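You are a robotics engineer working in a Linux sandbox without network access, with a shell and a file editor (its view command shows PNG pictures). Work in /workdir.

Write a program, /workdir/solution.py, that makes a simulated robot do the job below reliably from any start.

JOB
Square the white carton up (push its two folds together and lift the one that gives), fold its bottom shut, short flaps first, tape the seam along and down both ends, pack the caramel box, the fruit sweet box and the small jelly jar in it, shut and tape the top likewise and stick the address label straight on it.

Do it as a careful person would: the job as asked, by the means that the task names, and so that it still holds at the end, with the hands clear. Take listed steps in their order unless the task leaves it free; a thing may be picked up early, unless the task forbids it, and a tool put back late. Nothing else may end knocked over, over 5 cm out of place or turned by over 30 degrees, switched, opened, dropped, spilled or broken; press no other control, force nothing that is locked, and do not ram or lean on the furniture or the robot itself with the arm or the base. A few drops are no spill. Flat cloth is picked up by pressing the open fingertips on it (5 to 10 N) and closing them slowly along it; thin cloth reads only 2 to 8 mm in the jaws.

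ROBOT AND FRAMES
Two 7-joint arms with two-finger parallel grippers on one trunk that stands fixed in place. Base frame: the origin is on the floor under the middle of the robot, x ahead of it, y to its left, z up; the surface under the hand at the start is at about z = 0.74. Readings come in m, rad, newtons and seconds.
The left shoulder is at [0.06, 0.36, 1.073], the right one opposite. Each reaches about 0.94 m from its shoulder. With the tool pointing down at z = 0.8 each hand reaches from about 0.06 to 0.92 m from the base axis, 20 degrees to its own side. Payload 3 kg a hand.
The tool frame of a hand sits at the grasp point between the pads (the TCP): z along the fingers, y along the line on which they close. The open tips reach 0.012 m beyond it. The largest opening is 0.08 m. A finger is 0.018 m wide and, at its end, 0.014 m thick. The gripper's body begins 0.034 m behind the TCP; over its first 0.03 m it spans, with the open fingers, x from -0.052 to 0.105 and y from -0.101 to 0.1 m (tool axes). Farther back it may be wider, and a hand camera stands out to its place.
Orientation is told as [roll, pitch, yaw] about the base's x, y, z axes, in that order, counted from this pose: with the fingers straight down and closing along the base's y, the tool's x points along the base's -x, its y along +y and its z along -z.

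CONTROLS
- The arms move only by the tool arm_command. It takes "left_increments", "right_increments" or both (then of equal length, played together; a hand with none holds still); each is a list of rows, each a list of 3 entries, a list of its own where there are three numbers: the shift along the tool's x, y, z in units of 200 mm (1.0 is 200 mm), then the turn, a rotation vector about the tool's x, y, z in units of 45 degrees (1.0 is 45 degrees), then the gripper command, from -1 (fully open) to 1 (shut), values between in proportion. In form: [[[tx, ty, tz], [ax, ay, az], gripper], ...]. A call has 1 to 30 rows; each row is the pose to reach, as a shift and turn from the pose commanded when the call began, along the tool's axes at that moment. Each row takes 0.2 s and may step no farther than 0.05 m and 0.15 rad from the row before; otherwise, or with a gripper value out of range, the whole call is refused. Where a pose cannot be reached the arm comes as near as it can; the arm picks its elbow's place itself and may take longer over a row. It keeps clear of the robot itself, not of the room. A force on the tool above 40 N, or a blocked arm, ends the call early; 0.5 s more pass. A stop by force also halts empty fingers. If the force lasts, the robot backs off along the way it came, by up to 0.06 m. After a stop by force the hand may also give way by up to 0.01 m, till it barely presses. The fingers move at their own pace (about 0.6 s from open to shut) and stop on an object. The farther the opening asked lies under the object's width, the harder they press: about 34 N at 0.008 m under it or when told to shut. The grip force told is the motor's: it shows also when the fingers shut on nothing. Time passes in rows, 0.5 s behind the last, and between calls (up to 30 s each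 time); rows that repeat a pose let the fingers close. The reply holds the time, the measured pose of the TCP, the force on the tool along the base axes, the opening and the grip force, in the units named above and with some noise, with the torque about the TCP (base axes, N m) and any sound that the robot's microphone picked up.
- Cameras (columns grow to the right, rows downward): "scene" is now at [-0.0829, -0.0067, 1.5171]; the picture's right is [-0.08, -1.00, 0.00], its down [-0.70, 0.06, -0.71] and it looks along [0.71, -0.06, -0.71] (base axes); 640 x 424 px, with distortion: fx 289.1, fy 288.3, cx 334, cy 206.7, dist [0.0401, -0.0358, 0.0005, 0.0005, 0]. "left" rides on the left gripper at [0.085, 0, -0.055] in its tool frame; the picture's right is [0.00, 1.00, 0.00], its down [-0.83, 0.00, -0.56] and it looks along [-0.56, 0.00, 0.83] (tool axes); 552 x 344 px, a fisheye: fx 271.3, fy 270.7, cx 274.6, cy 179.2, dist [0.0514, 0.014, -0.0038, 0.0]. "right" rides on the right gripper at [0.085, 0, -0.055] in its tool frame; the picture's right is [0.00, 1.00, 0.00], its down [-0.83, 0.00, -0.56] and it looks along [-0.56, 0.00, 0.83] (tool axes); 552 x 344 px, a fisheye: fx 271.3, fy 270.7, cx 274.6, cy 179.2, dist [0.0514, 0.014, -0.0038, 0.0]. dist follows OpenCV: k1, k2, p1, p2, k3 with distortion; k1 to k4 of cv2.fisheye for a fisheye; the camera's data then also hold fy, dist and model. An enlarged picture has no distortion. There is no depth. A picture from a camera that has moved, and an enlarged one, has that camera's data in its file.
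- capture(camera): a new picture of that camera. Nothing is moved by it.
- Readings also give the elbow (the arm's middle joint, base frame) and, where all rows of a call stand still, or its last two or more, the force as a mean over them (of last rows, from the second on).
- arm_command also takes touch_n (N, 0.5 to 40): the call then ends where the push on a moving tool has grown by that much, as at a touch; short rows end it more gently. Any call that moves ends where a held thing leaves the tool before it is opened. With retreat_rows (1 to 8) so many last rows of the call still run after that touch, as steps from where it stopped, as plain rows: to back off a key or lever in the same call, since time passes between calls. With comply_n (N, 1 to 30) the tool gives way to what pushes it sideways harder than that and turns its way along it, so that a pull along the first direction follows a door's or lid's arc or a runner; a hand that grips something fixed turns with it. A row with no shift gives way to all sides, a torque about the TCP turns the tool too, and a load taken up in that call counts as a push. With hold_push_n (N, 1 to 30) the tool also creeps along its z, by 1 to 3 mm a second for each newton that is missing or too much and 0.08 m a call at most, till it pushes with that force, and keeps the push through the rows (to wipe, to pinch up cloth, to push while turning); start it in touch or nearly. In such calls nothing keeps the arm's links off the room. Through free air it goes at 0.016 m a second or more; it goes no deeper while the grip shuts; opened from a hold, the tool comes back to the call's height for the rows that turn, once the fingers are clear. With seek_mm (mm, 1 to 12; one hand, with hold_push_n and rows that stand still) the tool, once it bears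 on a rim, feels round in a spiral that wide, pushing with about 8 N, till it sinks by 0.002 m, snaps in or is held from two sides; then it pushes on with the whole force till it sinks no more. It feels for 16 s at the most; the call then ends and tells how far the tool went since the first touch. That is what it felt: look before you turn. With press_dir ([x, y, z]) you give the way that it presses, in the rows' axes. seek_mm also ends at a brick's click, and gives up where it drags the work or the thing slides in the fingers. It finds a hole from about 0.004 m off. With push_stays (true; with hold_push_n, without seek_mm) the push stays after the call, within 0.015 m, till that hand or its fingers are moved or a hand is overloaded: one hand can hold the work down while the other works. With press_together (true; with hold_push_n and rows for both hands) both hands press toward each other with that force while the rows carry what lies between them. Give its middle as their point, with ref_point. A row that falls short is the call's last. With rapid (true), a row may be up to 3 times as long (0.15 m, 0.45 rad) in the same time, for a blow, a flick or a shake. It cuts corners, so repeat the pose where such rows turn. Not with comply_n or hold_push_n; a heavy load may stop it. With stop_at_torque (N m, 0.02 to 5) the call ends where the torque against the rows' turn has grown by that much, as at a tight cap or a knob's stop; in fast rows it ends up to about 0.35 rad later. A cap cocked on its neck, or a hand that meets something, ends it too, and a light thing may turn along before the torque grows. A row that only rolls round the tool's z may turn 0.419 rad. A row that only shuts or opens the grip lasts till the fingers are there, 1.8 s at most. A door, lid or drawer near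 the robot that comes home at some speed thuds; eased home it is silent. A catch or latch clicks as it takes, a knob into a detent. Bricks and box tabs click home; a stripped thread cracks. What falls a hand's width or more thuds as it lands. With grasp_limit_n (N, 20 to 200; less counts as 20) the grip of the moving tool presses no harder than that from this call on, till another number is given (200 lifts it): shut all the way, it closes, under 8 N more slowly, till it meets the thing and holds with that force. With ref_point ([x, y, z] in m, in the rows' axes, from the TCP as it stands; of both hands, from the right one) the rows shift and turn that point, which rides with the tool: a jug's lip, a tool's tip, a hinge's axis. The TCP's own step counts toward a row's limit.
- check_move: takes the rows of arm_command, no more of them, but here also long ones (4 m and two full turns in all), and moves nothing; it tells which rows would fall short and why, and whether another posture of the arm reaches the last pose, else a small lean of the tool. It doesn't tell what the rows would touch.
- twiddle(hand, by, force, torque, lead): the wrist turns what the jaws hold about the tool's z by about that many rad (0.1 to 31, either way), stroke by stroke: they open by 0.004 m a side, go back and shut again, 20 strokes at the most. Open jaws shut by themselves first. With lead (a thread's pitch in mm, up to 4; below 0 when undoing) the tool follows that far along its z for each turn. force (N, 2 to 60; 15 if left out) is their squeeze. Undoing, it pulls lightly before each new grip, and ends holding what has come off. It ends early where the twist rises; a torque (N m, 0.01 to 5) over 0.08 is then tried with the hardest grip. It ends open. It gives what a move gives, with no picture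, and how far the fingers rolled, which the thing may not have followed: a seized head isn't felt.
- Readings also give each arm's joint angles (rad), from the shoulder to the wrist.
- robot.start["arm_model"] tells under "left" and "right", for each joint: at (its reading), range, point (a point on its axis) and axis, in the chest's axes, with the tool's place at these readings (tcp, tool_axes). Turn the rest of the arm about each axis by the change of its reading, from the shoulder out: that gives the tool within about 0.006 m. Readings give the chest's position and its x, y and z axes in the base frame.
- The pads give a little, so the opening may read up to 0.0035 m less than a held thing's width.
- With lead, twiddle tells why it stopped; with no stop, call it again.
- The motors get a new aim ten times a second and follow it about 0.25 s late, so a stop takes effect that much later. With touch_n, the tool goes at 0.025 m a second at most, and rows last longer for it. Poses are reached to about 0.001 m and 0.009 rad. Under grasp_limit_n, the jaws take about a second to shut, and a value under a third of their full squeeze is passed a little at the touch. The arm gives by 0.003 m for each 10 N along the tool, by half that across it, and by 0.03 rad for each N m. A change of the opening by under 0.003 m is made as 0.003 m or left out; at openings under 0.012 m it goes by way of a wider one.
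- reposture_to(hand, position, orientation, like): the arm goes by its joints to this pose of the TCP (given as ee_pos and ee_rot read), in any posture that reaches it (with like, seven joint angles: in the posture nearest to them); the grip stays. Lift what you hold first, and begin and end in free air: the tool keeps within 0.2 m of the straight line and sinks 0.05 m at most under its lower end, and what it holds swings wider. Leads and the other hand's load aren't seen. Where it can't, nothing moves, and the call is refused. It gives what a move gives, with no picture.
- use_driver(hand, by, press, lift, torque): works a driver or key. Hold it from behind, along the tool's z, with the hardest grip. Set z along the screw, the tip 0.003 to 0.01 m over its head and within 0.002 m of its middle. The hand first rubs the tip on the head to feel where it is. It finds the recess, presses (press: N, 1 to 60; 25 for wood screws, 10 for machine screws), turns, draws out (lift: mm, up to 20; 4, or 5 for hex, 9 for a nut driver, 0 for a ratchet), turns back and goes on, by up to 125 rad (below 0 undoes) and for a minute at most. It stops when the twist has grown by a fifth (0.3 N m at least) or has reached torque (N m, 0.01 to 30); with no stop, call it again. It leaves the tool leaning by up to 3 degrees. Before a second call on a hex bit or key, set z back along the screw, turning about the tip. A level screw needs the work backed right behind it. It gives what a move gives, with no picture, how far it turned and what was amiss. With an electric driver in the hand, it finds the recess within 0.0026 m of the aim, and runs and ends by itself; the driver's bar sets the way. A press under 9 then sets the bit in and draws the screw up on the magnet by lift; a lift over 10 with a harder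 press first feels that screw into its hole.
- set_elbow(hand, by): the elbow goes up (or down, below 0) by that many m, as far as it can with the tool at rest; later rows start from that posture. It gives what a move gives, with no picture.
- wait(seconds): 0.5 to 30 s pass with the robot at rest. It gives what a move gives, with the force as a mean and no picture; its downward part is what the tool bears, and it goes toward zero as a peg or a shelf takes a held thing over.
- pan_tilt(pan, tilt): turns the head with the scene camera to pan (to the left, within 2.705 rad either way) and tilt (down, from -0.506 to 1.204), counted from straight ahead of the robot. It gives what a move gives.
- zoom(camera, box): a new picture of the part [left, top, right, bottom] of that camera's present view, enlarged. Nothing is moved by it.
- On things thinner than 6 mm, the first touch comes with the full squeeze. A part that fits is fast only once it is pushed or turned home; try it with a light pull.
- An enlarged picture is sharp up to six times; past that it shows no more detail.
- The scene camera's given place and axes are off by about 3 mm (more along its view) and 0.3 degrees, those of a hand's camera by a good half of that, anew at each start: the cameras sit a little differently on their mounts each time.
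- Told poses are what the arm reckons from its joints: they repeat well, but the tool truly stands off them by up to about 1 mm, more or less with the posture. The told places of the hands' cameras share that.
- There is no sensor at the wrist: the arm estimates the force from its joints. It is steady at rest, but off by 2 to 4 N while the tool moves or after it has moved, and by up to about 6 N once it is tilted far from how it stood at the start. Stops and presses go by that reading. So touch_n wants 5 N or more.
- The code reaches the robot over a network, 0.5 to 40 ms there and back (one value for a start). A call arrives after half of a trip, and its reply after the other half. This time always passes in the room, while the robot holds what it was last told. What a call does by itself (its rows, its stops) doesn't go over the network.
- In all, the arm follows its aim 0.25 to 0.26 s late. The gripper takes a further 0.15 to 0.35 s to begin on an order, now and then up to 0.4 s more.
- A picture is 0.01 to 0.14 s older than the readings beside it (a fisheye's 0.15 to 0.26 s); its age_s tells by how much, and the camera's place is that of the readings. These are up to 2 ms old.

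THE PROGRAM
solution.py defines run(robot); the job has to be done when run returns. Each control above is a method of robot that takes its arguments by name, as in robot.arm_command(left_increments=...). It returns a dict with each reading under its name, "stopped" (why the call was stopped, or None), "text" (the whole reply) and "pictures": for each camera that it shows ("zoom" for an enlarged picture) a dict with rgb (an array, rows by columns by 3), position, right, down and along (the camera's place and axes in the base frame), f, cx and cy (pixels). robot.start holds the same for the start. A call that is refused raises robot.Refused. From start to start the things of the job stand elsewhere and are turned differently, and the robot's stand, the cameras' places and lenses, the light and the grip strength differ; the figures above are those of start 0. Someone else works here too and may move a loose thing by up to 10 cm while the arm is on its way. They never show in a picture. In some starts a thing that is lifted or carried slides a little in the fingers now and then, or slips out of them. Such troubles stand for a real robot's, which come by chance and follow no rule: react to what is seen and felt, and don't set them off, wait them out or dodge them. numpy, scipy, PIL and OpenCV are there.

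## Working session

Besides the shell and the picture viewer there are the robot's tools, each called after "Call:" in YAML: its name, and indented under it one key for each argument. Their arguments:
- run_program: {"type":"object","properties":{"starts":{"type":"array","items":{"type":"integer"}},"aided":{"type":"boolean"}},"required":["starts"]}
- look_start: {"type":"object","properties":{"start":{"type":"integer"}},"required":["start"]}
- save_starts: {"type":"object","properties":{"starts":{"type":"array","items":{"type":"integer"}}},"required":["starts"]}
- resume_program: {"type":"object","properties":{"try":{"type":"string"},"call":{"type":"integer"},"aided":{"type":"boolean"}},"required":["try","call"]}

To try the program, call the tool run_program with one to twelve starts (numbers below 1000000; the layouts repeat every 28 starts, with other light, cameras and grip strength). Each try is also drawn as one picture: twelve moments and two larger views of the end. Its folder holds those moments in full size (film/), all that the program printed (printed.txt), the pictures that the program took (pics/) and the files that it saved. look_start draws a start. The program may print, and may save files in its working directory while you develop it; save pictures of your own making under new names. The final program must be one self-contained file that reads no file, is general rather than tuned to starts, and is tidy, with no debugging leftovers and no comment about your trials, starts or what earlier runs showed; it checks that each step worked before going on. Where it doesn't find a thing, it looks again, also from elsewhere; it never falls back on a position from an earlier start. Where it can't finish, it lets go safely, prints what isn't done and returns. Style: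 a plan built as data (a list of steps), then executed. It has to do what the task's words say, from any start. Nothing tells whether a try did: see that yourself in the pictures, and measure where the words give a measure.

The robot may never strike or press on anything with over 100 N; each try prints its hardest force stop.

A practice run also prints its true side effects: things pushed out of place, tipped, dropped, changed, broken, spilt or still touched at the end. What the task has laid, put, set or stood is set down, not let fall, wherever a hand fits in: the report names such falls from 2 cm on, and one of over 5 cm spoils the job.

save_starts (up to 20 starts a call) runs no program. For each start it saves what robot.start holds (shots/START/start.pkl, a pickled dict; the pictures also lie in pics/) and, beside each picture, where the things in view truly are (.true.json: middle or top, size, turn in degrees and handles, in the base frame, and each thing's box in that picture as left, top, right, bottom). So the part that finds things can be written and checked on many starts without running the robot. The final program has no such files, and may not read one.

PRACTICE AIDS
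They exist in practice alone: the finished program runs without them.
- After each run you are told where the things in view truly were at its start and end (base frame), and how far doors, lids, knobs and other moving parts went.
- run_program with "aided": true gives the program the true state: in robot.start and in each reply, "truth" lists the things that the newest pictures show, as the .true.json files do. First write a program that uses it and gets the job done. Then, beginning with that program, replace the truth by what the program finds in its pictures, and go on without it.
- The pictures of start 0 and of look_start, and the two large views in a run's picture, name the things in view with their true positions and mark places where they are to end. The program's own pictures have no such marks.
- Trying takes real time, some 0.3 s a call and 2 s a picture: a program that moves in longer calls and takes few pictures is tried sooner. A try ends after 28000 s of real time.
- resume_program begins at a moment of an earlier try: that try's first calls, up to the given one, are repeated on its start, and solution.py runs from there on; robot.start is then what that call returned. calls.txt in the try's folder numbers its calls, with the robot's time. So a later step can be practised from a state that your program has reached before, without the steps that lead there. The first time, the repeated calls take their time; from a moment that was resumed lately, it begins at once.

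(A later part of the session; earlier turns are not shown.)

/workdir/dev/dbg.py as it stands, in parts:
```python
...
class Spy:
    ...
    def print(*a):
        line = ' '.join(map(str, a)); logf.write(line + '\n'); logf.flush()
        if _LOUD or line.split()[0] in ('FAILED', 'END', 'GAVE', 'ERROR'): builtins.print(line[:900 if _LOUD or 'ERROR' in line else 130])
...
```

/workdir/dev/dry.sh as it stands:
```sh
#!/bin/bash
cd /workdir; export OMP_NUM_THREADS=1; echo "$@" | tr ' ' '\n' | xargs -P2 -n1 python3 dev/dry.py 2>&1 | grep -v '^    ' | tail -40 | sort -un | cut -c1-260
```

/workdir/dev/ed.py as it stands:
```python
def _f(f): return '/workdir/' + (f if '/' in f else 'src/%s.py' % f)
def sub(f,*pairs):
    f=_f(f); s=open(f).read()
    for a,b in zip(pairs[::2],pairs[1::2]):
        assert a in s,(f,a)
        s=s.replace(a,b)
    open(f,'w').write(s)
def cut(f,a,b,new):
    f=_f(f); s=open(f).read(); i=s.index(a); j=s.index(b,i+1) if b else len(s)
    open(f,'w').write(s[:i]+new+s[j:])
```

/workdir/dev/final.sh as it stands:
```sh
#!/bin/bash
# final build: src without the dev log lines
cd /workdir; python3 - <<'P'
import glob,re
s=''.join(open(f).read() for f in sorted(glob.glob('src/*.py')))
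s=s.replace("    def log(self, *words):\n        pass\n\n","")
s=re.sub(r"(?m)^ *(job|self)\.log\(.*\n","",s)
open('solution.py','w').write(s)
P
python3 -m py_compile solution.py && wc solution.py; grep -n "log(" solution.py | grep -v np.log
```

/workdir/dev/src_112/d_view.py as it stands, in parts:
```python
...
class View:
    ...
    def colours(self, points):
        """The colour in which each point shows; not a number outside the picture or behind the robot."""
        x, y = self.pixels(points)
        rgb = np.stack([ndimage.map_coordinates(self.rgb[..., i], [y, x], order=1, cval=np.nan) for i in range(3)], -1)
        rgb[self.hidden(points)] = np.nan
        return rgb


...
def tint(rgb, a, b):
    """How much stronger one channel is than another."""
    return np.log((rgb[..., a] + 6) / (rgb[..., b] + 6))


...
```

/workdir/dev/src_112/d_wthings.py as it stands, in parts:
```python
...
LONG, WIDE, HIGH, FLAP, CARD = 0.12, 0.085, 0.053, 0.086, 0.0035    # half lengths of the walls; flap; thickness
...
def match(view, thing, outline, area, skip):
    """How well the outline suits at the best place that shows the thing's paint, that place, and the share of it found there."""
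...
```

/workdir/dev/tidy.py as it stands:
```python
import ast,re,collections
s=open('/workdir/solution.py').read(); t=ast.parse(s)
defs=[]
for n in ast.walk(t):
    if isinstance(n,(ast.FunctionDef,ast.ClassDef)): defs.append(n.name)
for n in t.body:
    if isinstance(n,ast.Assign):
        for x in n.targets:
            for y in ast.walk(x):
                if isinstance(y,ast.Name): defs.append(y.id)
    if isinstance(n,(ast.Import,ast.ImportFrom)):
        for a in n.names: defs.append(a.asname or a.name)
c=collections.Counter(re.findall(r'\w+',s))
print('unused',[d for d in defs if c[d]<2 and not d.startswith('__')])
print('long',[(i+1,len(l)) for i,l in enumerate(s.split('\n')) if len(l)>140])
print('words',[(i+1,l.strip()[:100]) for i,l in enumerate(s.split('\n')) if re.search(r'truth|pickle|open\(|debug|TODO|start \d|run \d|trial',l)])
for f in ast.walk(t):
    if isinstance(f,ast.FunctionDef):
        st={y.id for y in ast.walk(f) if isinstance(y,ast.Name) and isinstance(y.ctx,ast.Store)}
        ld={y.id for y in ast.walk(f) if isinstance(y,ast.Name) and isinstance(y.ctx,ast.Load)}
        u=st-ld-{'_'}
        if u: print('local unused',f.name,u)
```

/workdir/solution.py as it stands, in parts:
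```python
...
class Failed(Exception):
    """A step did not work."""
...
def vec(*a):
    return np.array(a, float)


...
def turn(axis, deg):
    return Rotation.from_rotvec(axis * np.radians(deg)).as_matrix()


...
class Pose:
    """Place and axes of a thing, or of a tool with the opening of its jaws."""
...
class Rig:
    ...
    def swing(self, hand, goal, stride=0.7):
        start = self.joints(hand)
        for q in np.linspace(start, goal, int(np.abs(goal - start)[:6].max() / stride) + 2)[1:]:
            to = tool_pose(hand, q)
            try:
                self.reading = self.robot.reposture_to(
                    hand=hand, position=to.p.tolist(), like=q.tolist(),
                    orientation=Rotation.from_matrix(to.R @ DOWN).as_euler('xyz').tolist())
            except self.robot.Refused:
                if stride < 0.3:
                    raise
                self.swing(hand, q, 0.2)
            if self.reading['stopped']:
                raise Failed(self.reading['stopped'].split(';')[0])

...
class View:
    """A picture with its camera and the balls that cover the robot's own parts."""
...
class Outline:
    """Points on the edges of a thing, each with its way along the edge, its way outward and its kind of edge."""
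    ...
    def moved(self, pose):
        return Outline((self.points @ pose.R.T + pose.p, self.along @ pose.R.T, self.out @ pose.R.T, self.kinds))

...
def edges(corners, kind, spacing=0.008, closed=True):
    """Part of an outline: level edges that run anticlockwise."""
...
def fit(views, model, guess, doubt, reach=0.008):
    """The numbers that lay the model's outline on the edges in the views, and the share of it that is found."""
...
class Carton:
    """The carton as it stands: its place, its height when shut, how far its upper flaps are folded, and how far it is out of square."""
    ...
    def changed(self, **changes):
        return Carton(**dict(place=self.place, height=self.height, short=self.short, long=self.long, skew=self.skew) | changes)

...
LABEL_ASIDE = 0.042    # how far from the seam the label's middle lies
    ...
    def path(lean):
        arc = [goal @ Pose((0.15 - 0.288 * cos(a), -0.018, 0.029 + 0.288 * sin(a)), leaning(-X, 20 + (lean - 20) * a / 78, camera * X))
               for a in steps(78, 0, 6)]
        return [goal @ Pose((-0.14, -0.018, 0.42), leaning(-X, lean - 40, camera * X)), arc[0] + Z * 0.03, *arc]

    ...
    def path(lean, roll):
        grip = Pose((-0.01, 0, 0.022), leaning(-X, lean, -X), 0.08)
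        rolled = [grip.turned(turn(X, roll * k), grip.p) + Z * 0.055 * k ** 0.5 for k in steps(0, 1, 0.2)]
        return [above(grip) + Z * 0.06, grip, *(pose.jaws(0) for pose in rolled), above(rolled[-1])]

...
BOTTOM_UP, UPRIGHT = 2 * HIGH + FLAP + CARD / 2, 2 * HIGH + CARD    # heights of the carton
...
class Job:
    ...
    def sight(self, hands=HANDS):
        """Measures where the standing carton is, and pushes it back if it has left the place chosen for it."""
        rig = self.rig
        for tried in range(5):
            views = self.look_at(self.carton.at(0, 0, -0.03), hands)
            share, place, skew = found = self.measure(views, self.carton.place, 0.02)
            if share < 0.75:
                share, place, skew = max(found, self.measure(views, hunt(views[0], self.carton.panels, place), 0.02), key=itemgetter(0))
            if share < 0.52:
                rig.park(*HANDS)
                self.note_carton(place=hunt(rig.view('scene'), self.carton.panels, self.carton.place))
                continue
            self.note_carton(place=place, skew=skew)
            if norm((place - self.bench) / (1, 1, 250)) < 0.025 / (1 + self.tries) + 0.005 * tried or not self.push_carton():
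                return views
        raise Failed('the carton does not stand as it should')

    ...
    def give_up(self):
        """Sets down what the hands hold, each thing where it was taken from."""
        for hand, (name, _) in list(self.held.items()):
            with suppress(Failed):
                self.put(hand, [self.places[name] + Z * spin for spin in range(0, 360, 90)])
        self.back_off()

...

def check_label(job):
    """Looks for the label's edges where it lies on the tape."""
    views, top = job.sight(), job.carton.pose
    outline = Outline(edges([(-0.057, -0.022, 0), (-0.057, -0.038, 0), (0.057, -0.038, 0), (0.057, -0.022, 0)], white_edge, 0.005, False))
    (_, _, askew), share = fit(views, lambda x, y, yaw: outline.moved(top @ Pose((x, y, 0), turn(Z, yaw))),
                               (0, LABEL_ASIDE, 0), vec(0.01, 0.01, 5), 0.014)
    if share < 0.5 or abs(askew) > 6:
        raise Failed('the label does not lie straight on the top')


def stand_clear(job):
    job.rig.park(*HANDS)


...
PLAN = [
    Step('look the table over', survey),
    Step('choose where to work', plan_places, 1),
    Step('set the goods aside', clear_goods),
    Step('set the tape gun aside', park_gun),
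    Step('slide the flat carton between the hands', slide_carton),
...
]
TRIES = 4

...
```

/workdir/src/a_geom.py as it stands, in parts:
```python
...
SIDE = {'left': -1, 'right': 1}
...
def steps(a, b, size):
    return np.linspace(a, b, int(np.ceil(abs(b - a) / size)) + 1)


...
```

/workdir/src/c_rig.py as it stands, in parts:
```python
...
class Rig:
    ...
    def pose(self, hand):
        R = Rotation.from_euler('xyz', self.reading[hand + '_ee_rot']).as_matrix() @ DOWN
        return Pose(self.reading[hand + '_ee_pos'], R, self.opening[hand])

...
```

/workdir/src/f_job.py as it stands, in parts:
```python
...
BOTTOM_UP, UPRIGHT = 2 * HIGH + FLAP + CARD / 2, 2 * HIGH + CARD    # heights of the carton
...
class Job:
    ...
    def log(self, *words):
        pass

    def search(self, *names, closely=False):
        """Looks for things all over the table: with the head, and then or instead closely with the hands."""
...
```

View /workdir/view/m.png

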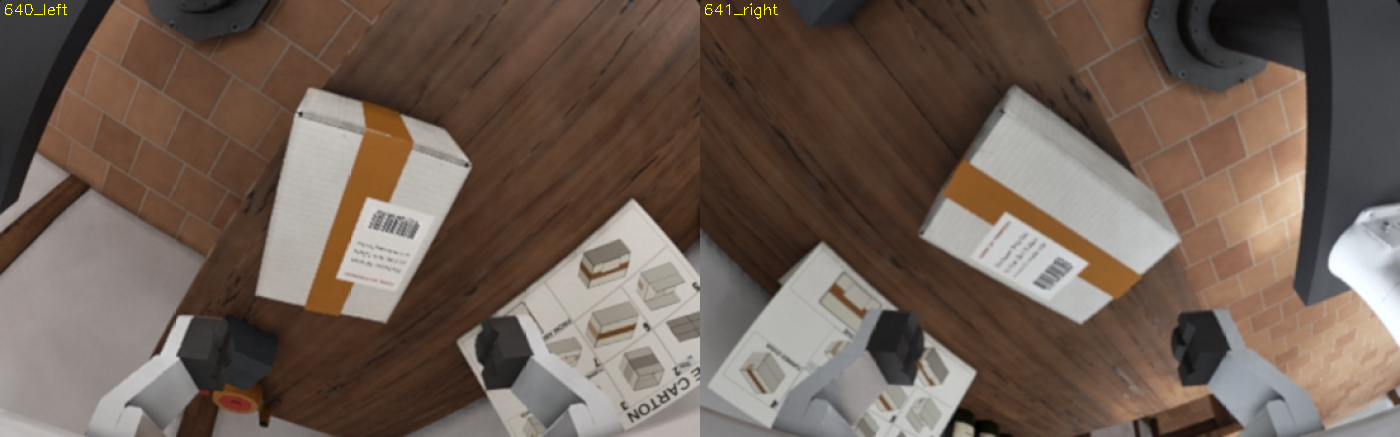

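```bash
cd /workdir && cat > dev/b_label.py <<'P'
import glob,json,os,pickle,sys
exec(open('/workdir/solution.py').read())
def load(f):
    j=json.load(open(f+'.json')); j['rgb']=cv2.imread(f+'.png')[...,::-1]; return View(j,np.array([[9.,9,9]]),np.array([0.01]))
num=lambda f:int(os.path.basename(f).split('_')[0])
def case(d):
    H=[(f[:-5],json.load(open(f))) for f in sorted(glob.glob(d+'/pics/*t.json'),key=lambda f:(num(f),f))]
    top=[i for i,(f,j) in enumerate(H) if abs(j['along'][2]+0.694)<0.012 and abs(j['right'][2])<0.02 and j['down'][2]>0.6 and abs(j['position'][2]-1.006)<0.006]
    pairs=[i for i in range(len(H)-1) if H[i][0].endswith('left') and num(H[i+1][0])==num(H[i][0])+1]
    if not top: return
    out=[]
    for i in ([i for i in pairs if i>top[-1]][0],[i for i in pairs if i<top[-2]][-1]):
        views=[load(H[i][0]),load(H[i+1][0])]
        v=views[0]; zt=-0.56*v.R[1]+0.83*v.R[2]; xt=-0.83*v.R[1]-0.56*v.R[2]
        tcp=v.eye-0.085*xt+0.055*zt; target=tcp-0.139*xt
        c=Carton((*target[:2],-55),UPRIGHT,90,90)
        for _ in range(2):
            values,share=fit(views,c.panels,[*c.place,0,0,0,0,0],vec(.02,.02,8,4,4,4,4,4),0.024); c=c.changed(place=values[:3])
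        out.append((H[i][0],H[i+1][0],c.place))
    return out
if not os.path.exists('/tmp/lab.pkl'):
    pickle.dump({d[-4:]:c for d in sorted(glob.glob('/workdir/runs/1*_start10??')) for c in [case(d)] if c},open('/tmp/lab.pkl','wb'))
C={k:[([load(a),load(b)],Carton(p,UPRIGHT,90,90)) for a,b,p in c] for k,c in pickle.load(open('/tmp/lab.pkl','rb')).items()}
P
cat > /tmp/t1.py <<'P'
exec(open('/workdir/dev/b_label.py').read())
outline = Outline(edges([(-0.057, -0.022, 0), (-0.057, -0.038, 0), (0.057, -0.038, 0), (0.057, -0.022, 0)], white_edge, 0.005, False))
for k,cs in C.items():
    s=k
    for views,c in cs:
        v,share=fit(views, lambda x, y, yaw: outline.moved(c.pose @ Pose((x, y, 0), turn(Z, yaw))),(0, LABEL_ASIDE, 0), vec(0.01, 0.01, 5), 0.014)
        s+=' | %.2f %3.0f %2.0f %4.1f'%(share,v[0]*1e3,v[1]*1e3,v[2])
    print(s,end='\n' if int(k)%2 else '     ')
print(C['1037'][0][1].place)
P
export OMP_NUM_THREADS=1; python3 /tmp/t1.py
```

```text
1009 | 0.97   8 34  0.2 | 0.79   0 61 -0.4
1010 | 0.90   3 40 -0.4 | 0.41   3 59 -0.1     1011 | 1.00   2 40 -0.3 | 0.79   0 61 -0.5
1012 | 0.95  -0 37 -0.7 | 0.62  -0 61 -0.2     1013 | 0.98   0 37 -0.3 | 0.79   0 61 -0.5
1014 | 1.00   8 39  0.1 | 0.79   0 61 -0.0     1015 | 0.88   0 37 -0.6 | 0.79   0 61 -0.2
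1016 | 0.50  -0 40 -0.7 | 0.40  -0 58  1.9     1017 | 1.00   3 40 -0.4 | 0.79   0 61 -0.4
1018 | 0.98   0 37  0.4 | 0.79   0 60 -0.2     1019 | 0.88   1 38 -0.8 | 0.71  -0 61  0.1
1020 | 1.00   6 38  0.6 | 0.79   0 61 -0.4     1021 | 1.00   1 40  0.1 | 0.79   0 61 -0.2
1022 | 1.00  -1 42 -1.4 | 0.79   0 61 -0.2     1023 | 0.93   1 43 -0.7 | 0.79   0 61 -0.2
1024 | 0.78  -1 34 -1.5 | 0.79  -0 61  0.0     1025 | 1.00   1 39 -0.8 | 0.69   0 61 -0.4
1026 | 1.00  -1 42 -0.4 | 0.71   0 61 -0.3     1027 | 1.00   2 41  0.2 | 0.79   0 61 -0.2
1028 | 0.91   2 45 -0.6 | 0.40  -0 58 -0.1     1029 | 0.98   3 40  0.1 | 0.76   0 61 -0.7
1030 | 1.00   2 38 -0.8 | 0.76   0 61 -0.0     1031 | 1.00   1 38 -0.3 | 0.78   0 61 -0.5
1032 | 1.00   5 38 -0.4 | 0.79   0 61 -0.3     1033 | 0.88  -1 40 -0.8 | 0.74   0 61 -0.4
1034 | 0.60   8 42 -0.5 | 0.79   0 61 -0.5     1035 | 0.53   1 40  0.5 | 0.40  -0 55  0.4
1036 | 0.88   2 37 -0.6 | 0.62  -0 61  0.1     1037 | 0.48   5 33 -0.2 | 0.40   0 53 -0.6
1038 | 0.88  -4 42  0.0 | 0.40  -0 58  0.1     1039 | 1.00  -3 41 -0.6 | 0.79   0 61 -0.4
1040 | 1.00   2 40 -0.8 | 0.79   0 61 -0.1     1041 | 0.91   1 36 -0.6 | 0.53  -0 62  0.5
1042 | 1.00  -1 41 -1.2 | 0.79   0 61 -0.2     1043 | 1.00   3 37  0.1 | 0.79   0 61 -0.5
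[  0.58807066   0.05833464 -57.13928584]
```

```bash
cd /workdir && cat > /tmp/t1.py <<'P'
exec(open('/workdir/dev/b_label.py').read())
outline = Outline(edges([(-0.057, -0.022, 0), (-0.057, -0.038, 0), (0.057, -0.038, 0), (0.057, -0.022, 0)], white_edge, 0.005, False))
R=[[],[]]; rng=np.random.default_rng(0)
for k,cs in C.items():
  for rep in range(4):
    for n,(views,c) in enumerate(cs):
        c=c.changed(place=c.place+(rep>0)*rng.normal(0,(0.001,0.001,0.5)))
        R[n].append([(*v*(1e3,1e3,1),s) for view in views for v,s in [fit([view], lambda x, y, yaw: outline.moved(c.pose @ Pose((x, y, 0), turn(Z, yaw))),(0, LABEL_ASIDE-0.002, 0), vec(0.01, 0.01, 5), 0.014)]])
np.set_printoptions(precision=2,suppress=True)
for n,r in enumerate(map(np.array,R)):
    print('with' if n==0 else 'without'); print(np.percentile(r.reshape(-1,4),[0,2,50,98,100],axis=0))
    ok=(r[...,1]<52)&(abs(r[...,2])<6); best=(r[...,3]*ok).max(1); print(np.sort(best)[:6],np.sort(best)[-6:])
P
export OMP_NUM_THREADS=1; python3 /tmp/t1.py
```

```text
with
[[-7.6  31.2  -2.23  1.  ]
 [-5.27 32.82 -1.74  1.  ]
 [ 1.02 38.99 -0.4   1.  ]
 [ 9.34 45.52  1.12  1.  ]
 [10.8  47.5   2.08  1.  ]]
[1. 1. 1. 1. 1. 1.] [1. 1. 1. 1. 1. 1.]
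without
[[-0.17 40.   -1.66  0.  ]
 [-0.06 40.   -0.94  0.  ]
 [ 0.   40.    0.    0.  ]
 [ 0.06 61.66  0.98  0.79]
 [ 0.1  62.67  2.52  0.79]]
[0. 0. 0. 0. 0. 0.] [0.   0.   0.   0.   0.   0.79]
```

```bash
cd /workdir && cp solution.py dev/solution_114.py && python3 - <<'P'
exec(open('/workdir/dev/ed.py').read())
cut('g_steps',"def check_label(job):","def stand_clear",'''def check_label(job):
    """Looks for the label's long edge and both its corners where it lies on the tape."""
    views, top = job.sight(), job.carton.pose
    outline = Outline(edges([(-0.057, -0.022, 0), (-0.057, -0.038, 0), (0.057, -0.038, 0), (0.057, -0.022, 0)], white_edge, 0.005, False))
    fits = (fit([view], lambda x, y, yaw: outline.moved(top @ Pose((x, y, 0), turn(Z, yaw))),
                (along, LABEL_ASIDE - 0.002, 0), vec(0.01, 0.01, 5), 0.014) for along in (0, 0.015, -0.015) for view in views)
    if not any(share > 0.85 and abs(askew) < 6 for (_, _, askew), share in fits):
        raise Failed('the label does not lie straight on the top')


''')
cut('h_plan',"TRIES = 4",None,'''LABELLING, TIDYING = map([step.action for step in PLAN].index, (take_label, shift_parcel))
TRIES = 4


def run(robot):
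    job, at, failures, undone = Job(robot), 0, [0] * len(PLAN), []
    while at < len(PLAN):
        step, job.tries = PLAN[at], max(failures[at:])
        try:
            step.action(job, *step.arguments)
            at += 1
        except (Failed, robot.Refused) as why:
            failures[at] += 1
            print('Attempt %d to %s failed: %s.' % (failures[at], step.what, why))
            job.back_off()
            if failures[at] < TRIES:
                at -= step.back
            else:
                job.give_up()
                onward = TIDYING if LABELLING <= at < TIDYING else len(PLAN)
                undone, at = undone + PLAN[at:onward], onward
    print('Not done: %s.' % '; '.join(step.what for step in undone) if undone else 'The parcel is packed, taped and labelled.')
''')
P
dev/final.sh; python3 dev/tidy.py | head -2; cat > /tmp/t2.py <<'P'
exec(open('/workdir/dev/b_label.py').read())
import types
res=[[],[]]
for k,cs in C.items():
    for n,(views,c) in enumerate(cs):
        try: check_label(types.SimpleNamespace(sight=lambda:views,carton=c)); res[n].append(1)
        except Failed: res[n].append(0)
print('accepted with',sum(res[0]),'of',len(res[0]),'without',sum(res[1]))
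class Job:
    def __init__(s,r): pass
    back_off=give_up=lambda s:None
def bad(*a): raise Failed('x')
for broken in (None,25,28,20):
    P0=list(PLAN); PLAN[:]=[s._replace(action=bad if i==broken else (lambda *a:None)) for i,s in enumerate(P0)]
    run(types.SimpleNamespace(Refused=KeyError)); PLAN[:]=P0
P
export OMP_NUM_THREADS=1; python3 /tmp/t2.py | grep -v Attempt | cut -c1-170; python3 dev/fv.py 114 1032 1033 1034 1035 1036 1037 1038 1039 1040 1041 1042 1043; python3 -c "
import cv2,numpy as np
m=cv2.imread('view/m.png'); h=len(m)//2; cv2.imwrite('view/m.png',cv2.resize(np.hstack([m[:h],m[h:]]),None,fx=0.56,fy=0.56,interpolation=cv2.INTER_AREA))"
```

```text
  2454  15379 119226 solution.py
unused []
long []
accepted with 35 of 35 without 0
The parcel is packed, taped and labelled.
Not done: take the label; stick the label on; press the label down; check the label.
Not done: check the label.
Not done: fold the long top flaps; take the tape gun again; tape the top; put the tape gun down again; check the top tape; take the label; stick the label on; press the l
```

View /workdir/view/m.png

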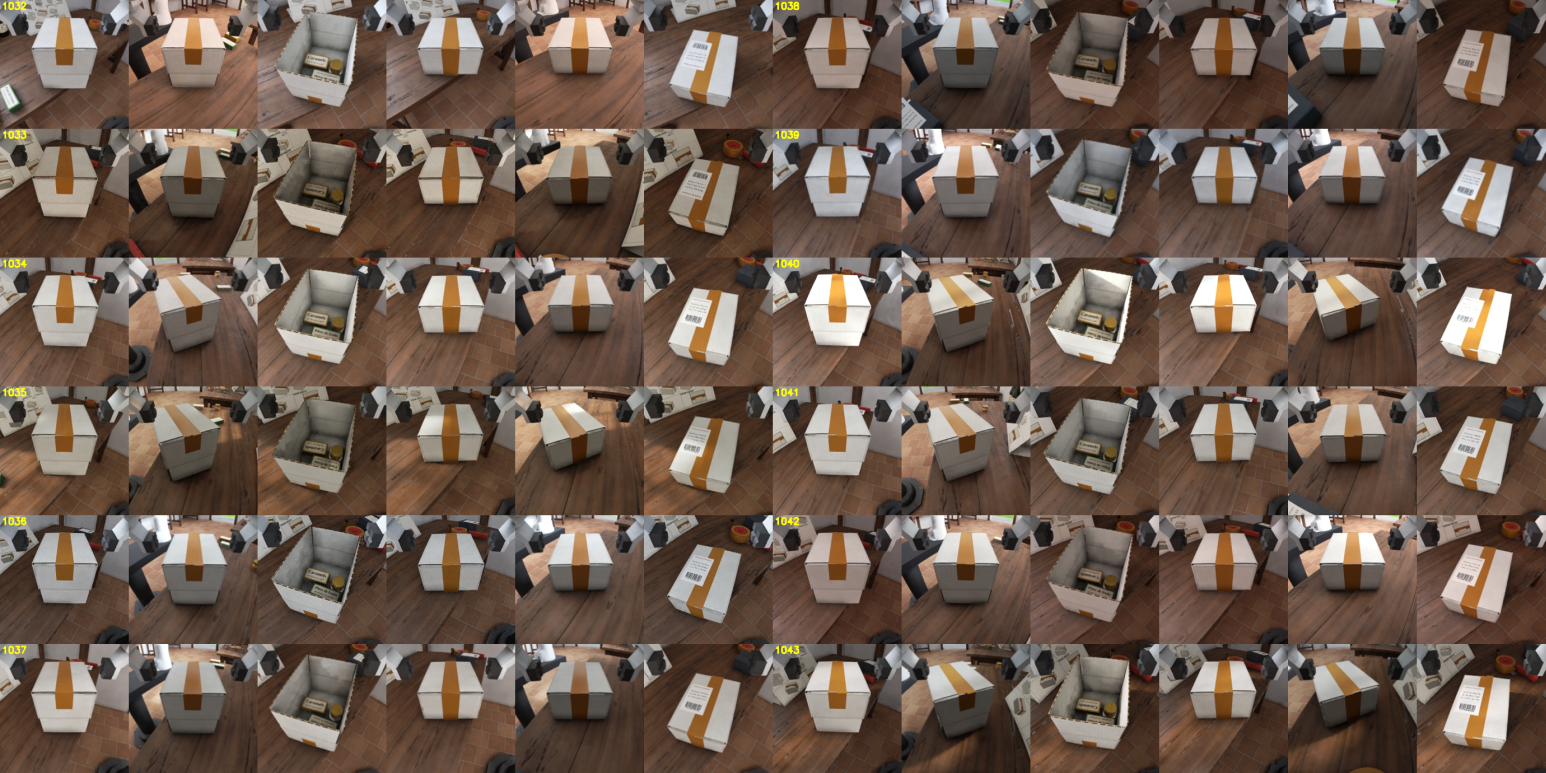

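```bash
cd /workdir; cat > dev/b_tape.py <<'P'
exec(open('/workdir/dev/b_label.py').read().split('def case')[0])
if not os.path.exists('/tmp/tape.pkl'):
    T=[]
    for d in sorted(glob.glob('/workdir/runs/1*_start10??')):
        H=[(f[:-5],json.load(open(f))) for f in sorted(glob.glob(d+'/pics/*t.json'),key=lambda f:(num(f),f))]
        for z,h in ((1.09,BOTTOM_UP),(1.006,UPRIGHT)):
            t=[i for i,(f,j) in enumerate(H) if abs(j['along'][2]+0.694)<0.012 and abs(j['right'][2])<0.02 and j['down'][2]>0.6 and abs(j['position'][2]-z)<0.006][-2:]
            if len(t)<2: continue
            views=[load(H[t[0]-2][0]),load(H[t[0]-1][0])]
            v=views[0]; zt=-0.56*v.R[1]+0.83*v.R[2]; xt=-0.83*v.R[1]-0.56*v.R[2]
            c=Carton((*(v.eye-0.224*xt+0.055*zt)[:2],-55),h,90,90)
            for _ in range(2):
                values,share=fit(views,c.panels,[*c.place,0,0,0,0,0],vec(.02,.02,8,4,4,4,4,4),0.024); c=c.changed(place=values[:3])
            T+=[(H[i][0],c.place,h,share) for i in t]
    pickle.dump(T,open('/tmp/tape.pkl','wb'))
R=[]
for f,place,h,share in pickle.load(open('/tmp/tape.pkl','rb')):
    carton=Carton(place,h,90,90); out=SIDE[f.split('_')[-1]]*carton.u; end=carton.pose.p+out*LONG
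    line=[end-out*a for a in steps(0.01,LONG,0.01)]+[end+out*CARD-Z*d for d in steps(0.012,0.04,0.007)]
    brown=tint(load(f).colours(np.array(line)[:,None]+vec(-0.055,-0.012,0.012,0.055)[:,None]*carton.w),0,2)
    m=brown[:,1:3].min(1)-brown[:,::3].max(1); R.append((round(float(m.min()),2),int(m.argmin()),f[-22:],round(share,2)))
print(len(R),*sorted(R)[:5],np.median([r[0] for r in R]),sorted(r[3] for r in R)[:8:2],sep='\n')
P
export OMP_NUM_THREADS=1; python3 dev/b_tape.py
```

```text
154
(0.35, 11, 'art1009/pics/620_right', np.float64(0.69))
(0.38, 11, 'art1034/pics/345_right', np.float64(0.72))
(0.39, 11, 'art1013/pics/316_right', np.float64(0.69))
(0.39, 11, 'art1013/pics/371_right', np.float64(0.72))
(0.4, 11, 'art1037/pics/593_right', np.float64(0.59))
0.96
[np.float64(0.5), np.float64(0.58), np.float64(0.59), np.float64(0.59)]
```

```bash
cd /workdir && grep -n "log(" src/f_job.py | cut -c1-150 | head -8; python3 - <<'P'
import glob,re,numpy as np
print([l.strip()[:110] for l in open('runs/112_start174/log.txt') if 'carton' in l and re.search(r'0\.\d\d',l)][8:12])
P
python3 - <<'P'
import pickle
print([(f[-24:],round(float(s),2)) for f,p,h,s in pickle.load(open('/tmp/tape.pkl','rb'))[::2] if s<0.63])
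P
```

```text
51:        self.log('find', name, place, score, share)
58:    def log(self, *words):
130:        self.log('sight' if doubt > 0.01 else 'confirm', values, share)
163:                    self.log('pushed', hand, shift)
220:            self.log('grasp', rig.width(hand))
[]
[('_start1011/pics/420_left', 0.61), ('_start1012/pics/293_left', 0.61), ('_start1016/pics/277_left', 0.58), ('_start1016/pics/510_left', 0.6), ('_start1019/pics/275_left', 0.5), ('_start1035/pics/304_left', 0.59), ('_start1035/pics/537_left', 0.62), ('_start1037/pics/591_left', 0.59)]
```

```bash
cd /workdir && grep -h "sight " runs/112_start174/log.txt | head -2 | cut -c1-120; python3 - <<'P'
import glob,re,numpy as np
R=[];A=[]
for f in sorted(glob.glob('runs/09[2-9]*/log.txt')+glob.glob('runs/1*/log.txt')):
    s=[float(l.split()[-1]) for l in open(f) if re.match(r'\s*(#?\d+ )?sight ',l)]
    if len(s)>10: R.append((round(np.median(s),2),f[5:-8],sorted(np.round(s,2).tolist())[:6])); A+=s
print(len(R),*sorted(R)[:6],sep='\n'); print(np.histogram(A,[0,.01,.3,.35,.4,.45,.5,.55,.6,.7,1.1])[0])
P
```

```text
#143 sight [0.573 0.026] [-58.6 -1.4 3.3 3. 3.2 0.6] 0.71 ERR -4,-1/-1.7 th=88.0 c=[0.576 0.027 0.879] yaw=-56.9 tilt=0.
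#143 sight [0.573 0.026] [-58.5 -1.4 2.4 3.2 2.7 0.2] 0.68 ERR -3,-0/-1.5 th=88.0 c=[0.576 0.027 0.879] yaw=-56.9 tilt=0Traceback (most recent call last):
  File "<stdin>", line 4, in <module>
ValueError: could not convert string to float: 'tilt=0.0'
```

```bash
cd /workdir && python3 - <<'P'
import glob,re,numpy as np
R=[];A=[]
for f in sorted(glob.glob('runs/09[2-9]*/log.txt')+glob.glob('runs/1*/log.txt')):
    best={}
    for l in open(f):
        m=re.match(r'(#\d+) sight .*\] ([\d.]+) ERR (-?\d+),(-?\d+)/(-?[\d.]+)',l)
        if m:
            e=(float(m[2]),np.hypot(int(m[3]),int(m[4]))); A.append(e); best[m[1]]=max(best.get(m[1],(0,0)),e)
    s=[b[0] for b in best.values()]
    if len(s)>8: R.append((sorted(s)[:5],f[5:-8]))
print(len(R),*sorted(R)[:7],sep='\n'); A=np.array(A); b=[0,.01,.3,.35,.4,.45,.5,.55,.6,.7,1.1]
print(b); print('good',np.histogram(A[A[:,1]<8,0],b)[0]); print('bad ',np.histogram(A[A[:,1]>=8,0],b)[0])
P
```

```text
88
([0.47, 0.48, 0.48, 0.51, 0.51], '111_start166')
([0.47, 0.5, 0.64, 0.65, 0.66], '093_start97')
([0.51, 0.56, 0.57, 0.66, 0.68], '092_start93')
([0.55, 0.64, 0.65, 0.65, 0.66], '112_start167')
([0.56, 0.57, 0.57, 0.6, 0.61], '112_start166')
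([0.59, 0.59, 0.59, 0.62, 0.62], '093_start99')
([0.59, 0.6, 0.6, 0.61, 0.62], '111_start167')
[0, 0.01, 0.3, 0.35, 0.4, 0.45, 0.5, 0.55, 0.6, 0.7, 1.1]
good [   0    0    0    3    1   12   16   36  349 1479]
bad  [0 0 0 0 0 0 0 0 4 3]
```

```bash
cd /workdir && python3 - <<'P'
exec(open('/workdir/dev/ed.py').read())
sub('f_job',"            if share < 0.52:\n","            if share < 0.52 - 0.025 * (tried + self.tries):\n")
P
export OMP_NUM_THREADS=1; timeout 500 dev/dry.sh 9 2>&1 | tail -2 | cut -c1-200; dev/final.sh; python3 dev/tidy.py | head -2; cp solution.py dev/solution_115.py; cp -r src dev/src_115
```

```text
9 (choose wh 25s) J C F [110 22] 2.0 [110 22] 1.6 #476 160rad 71deg 68s
  2454  15385 119257 solution.py
unused []
long []
```

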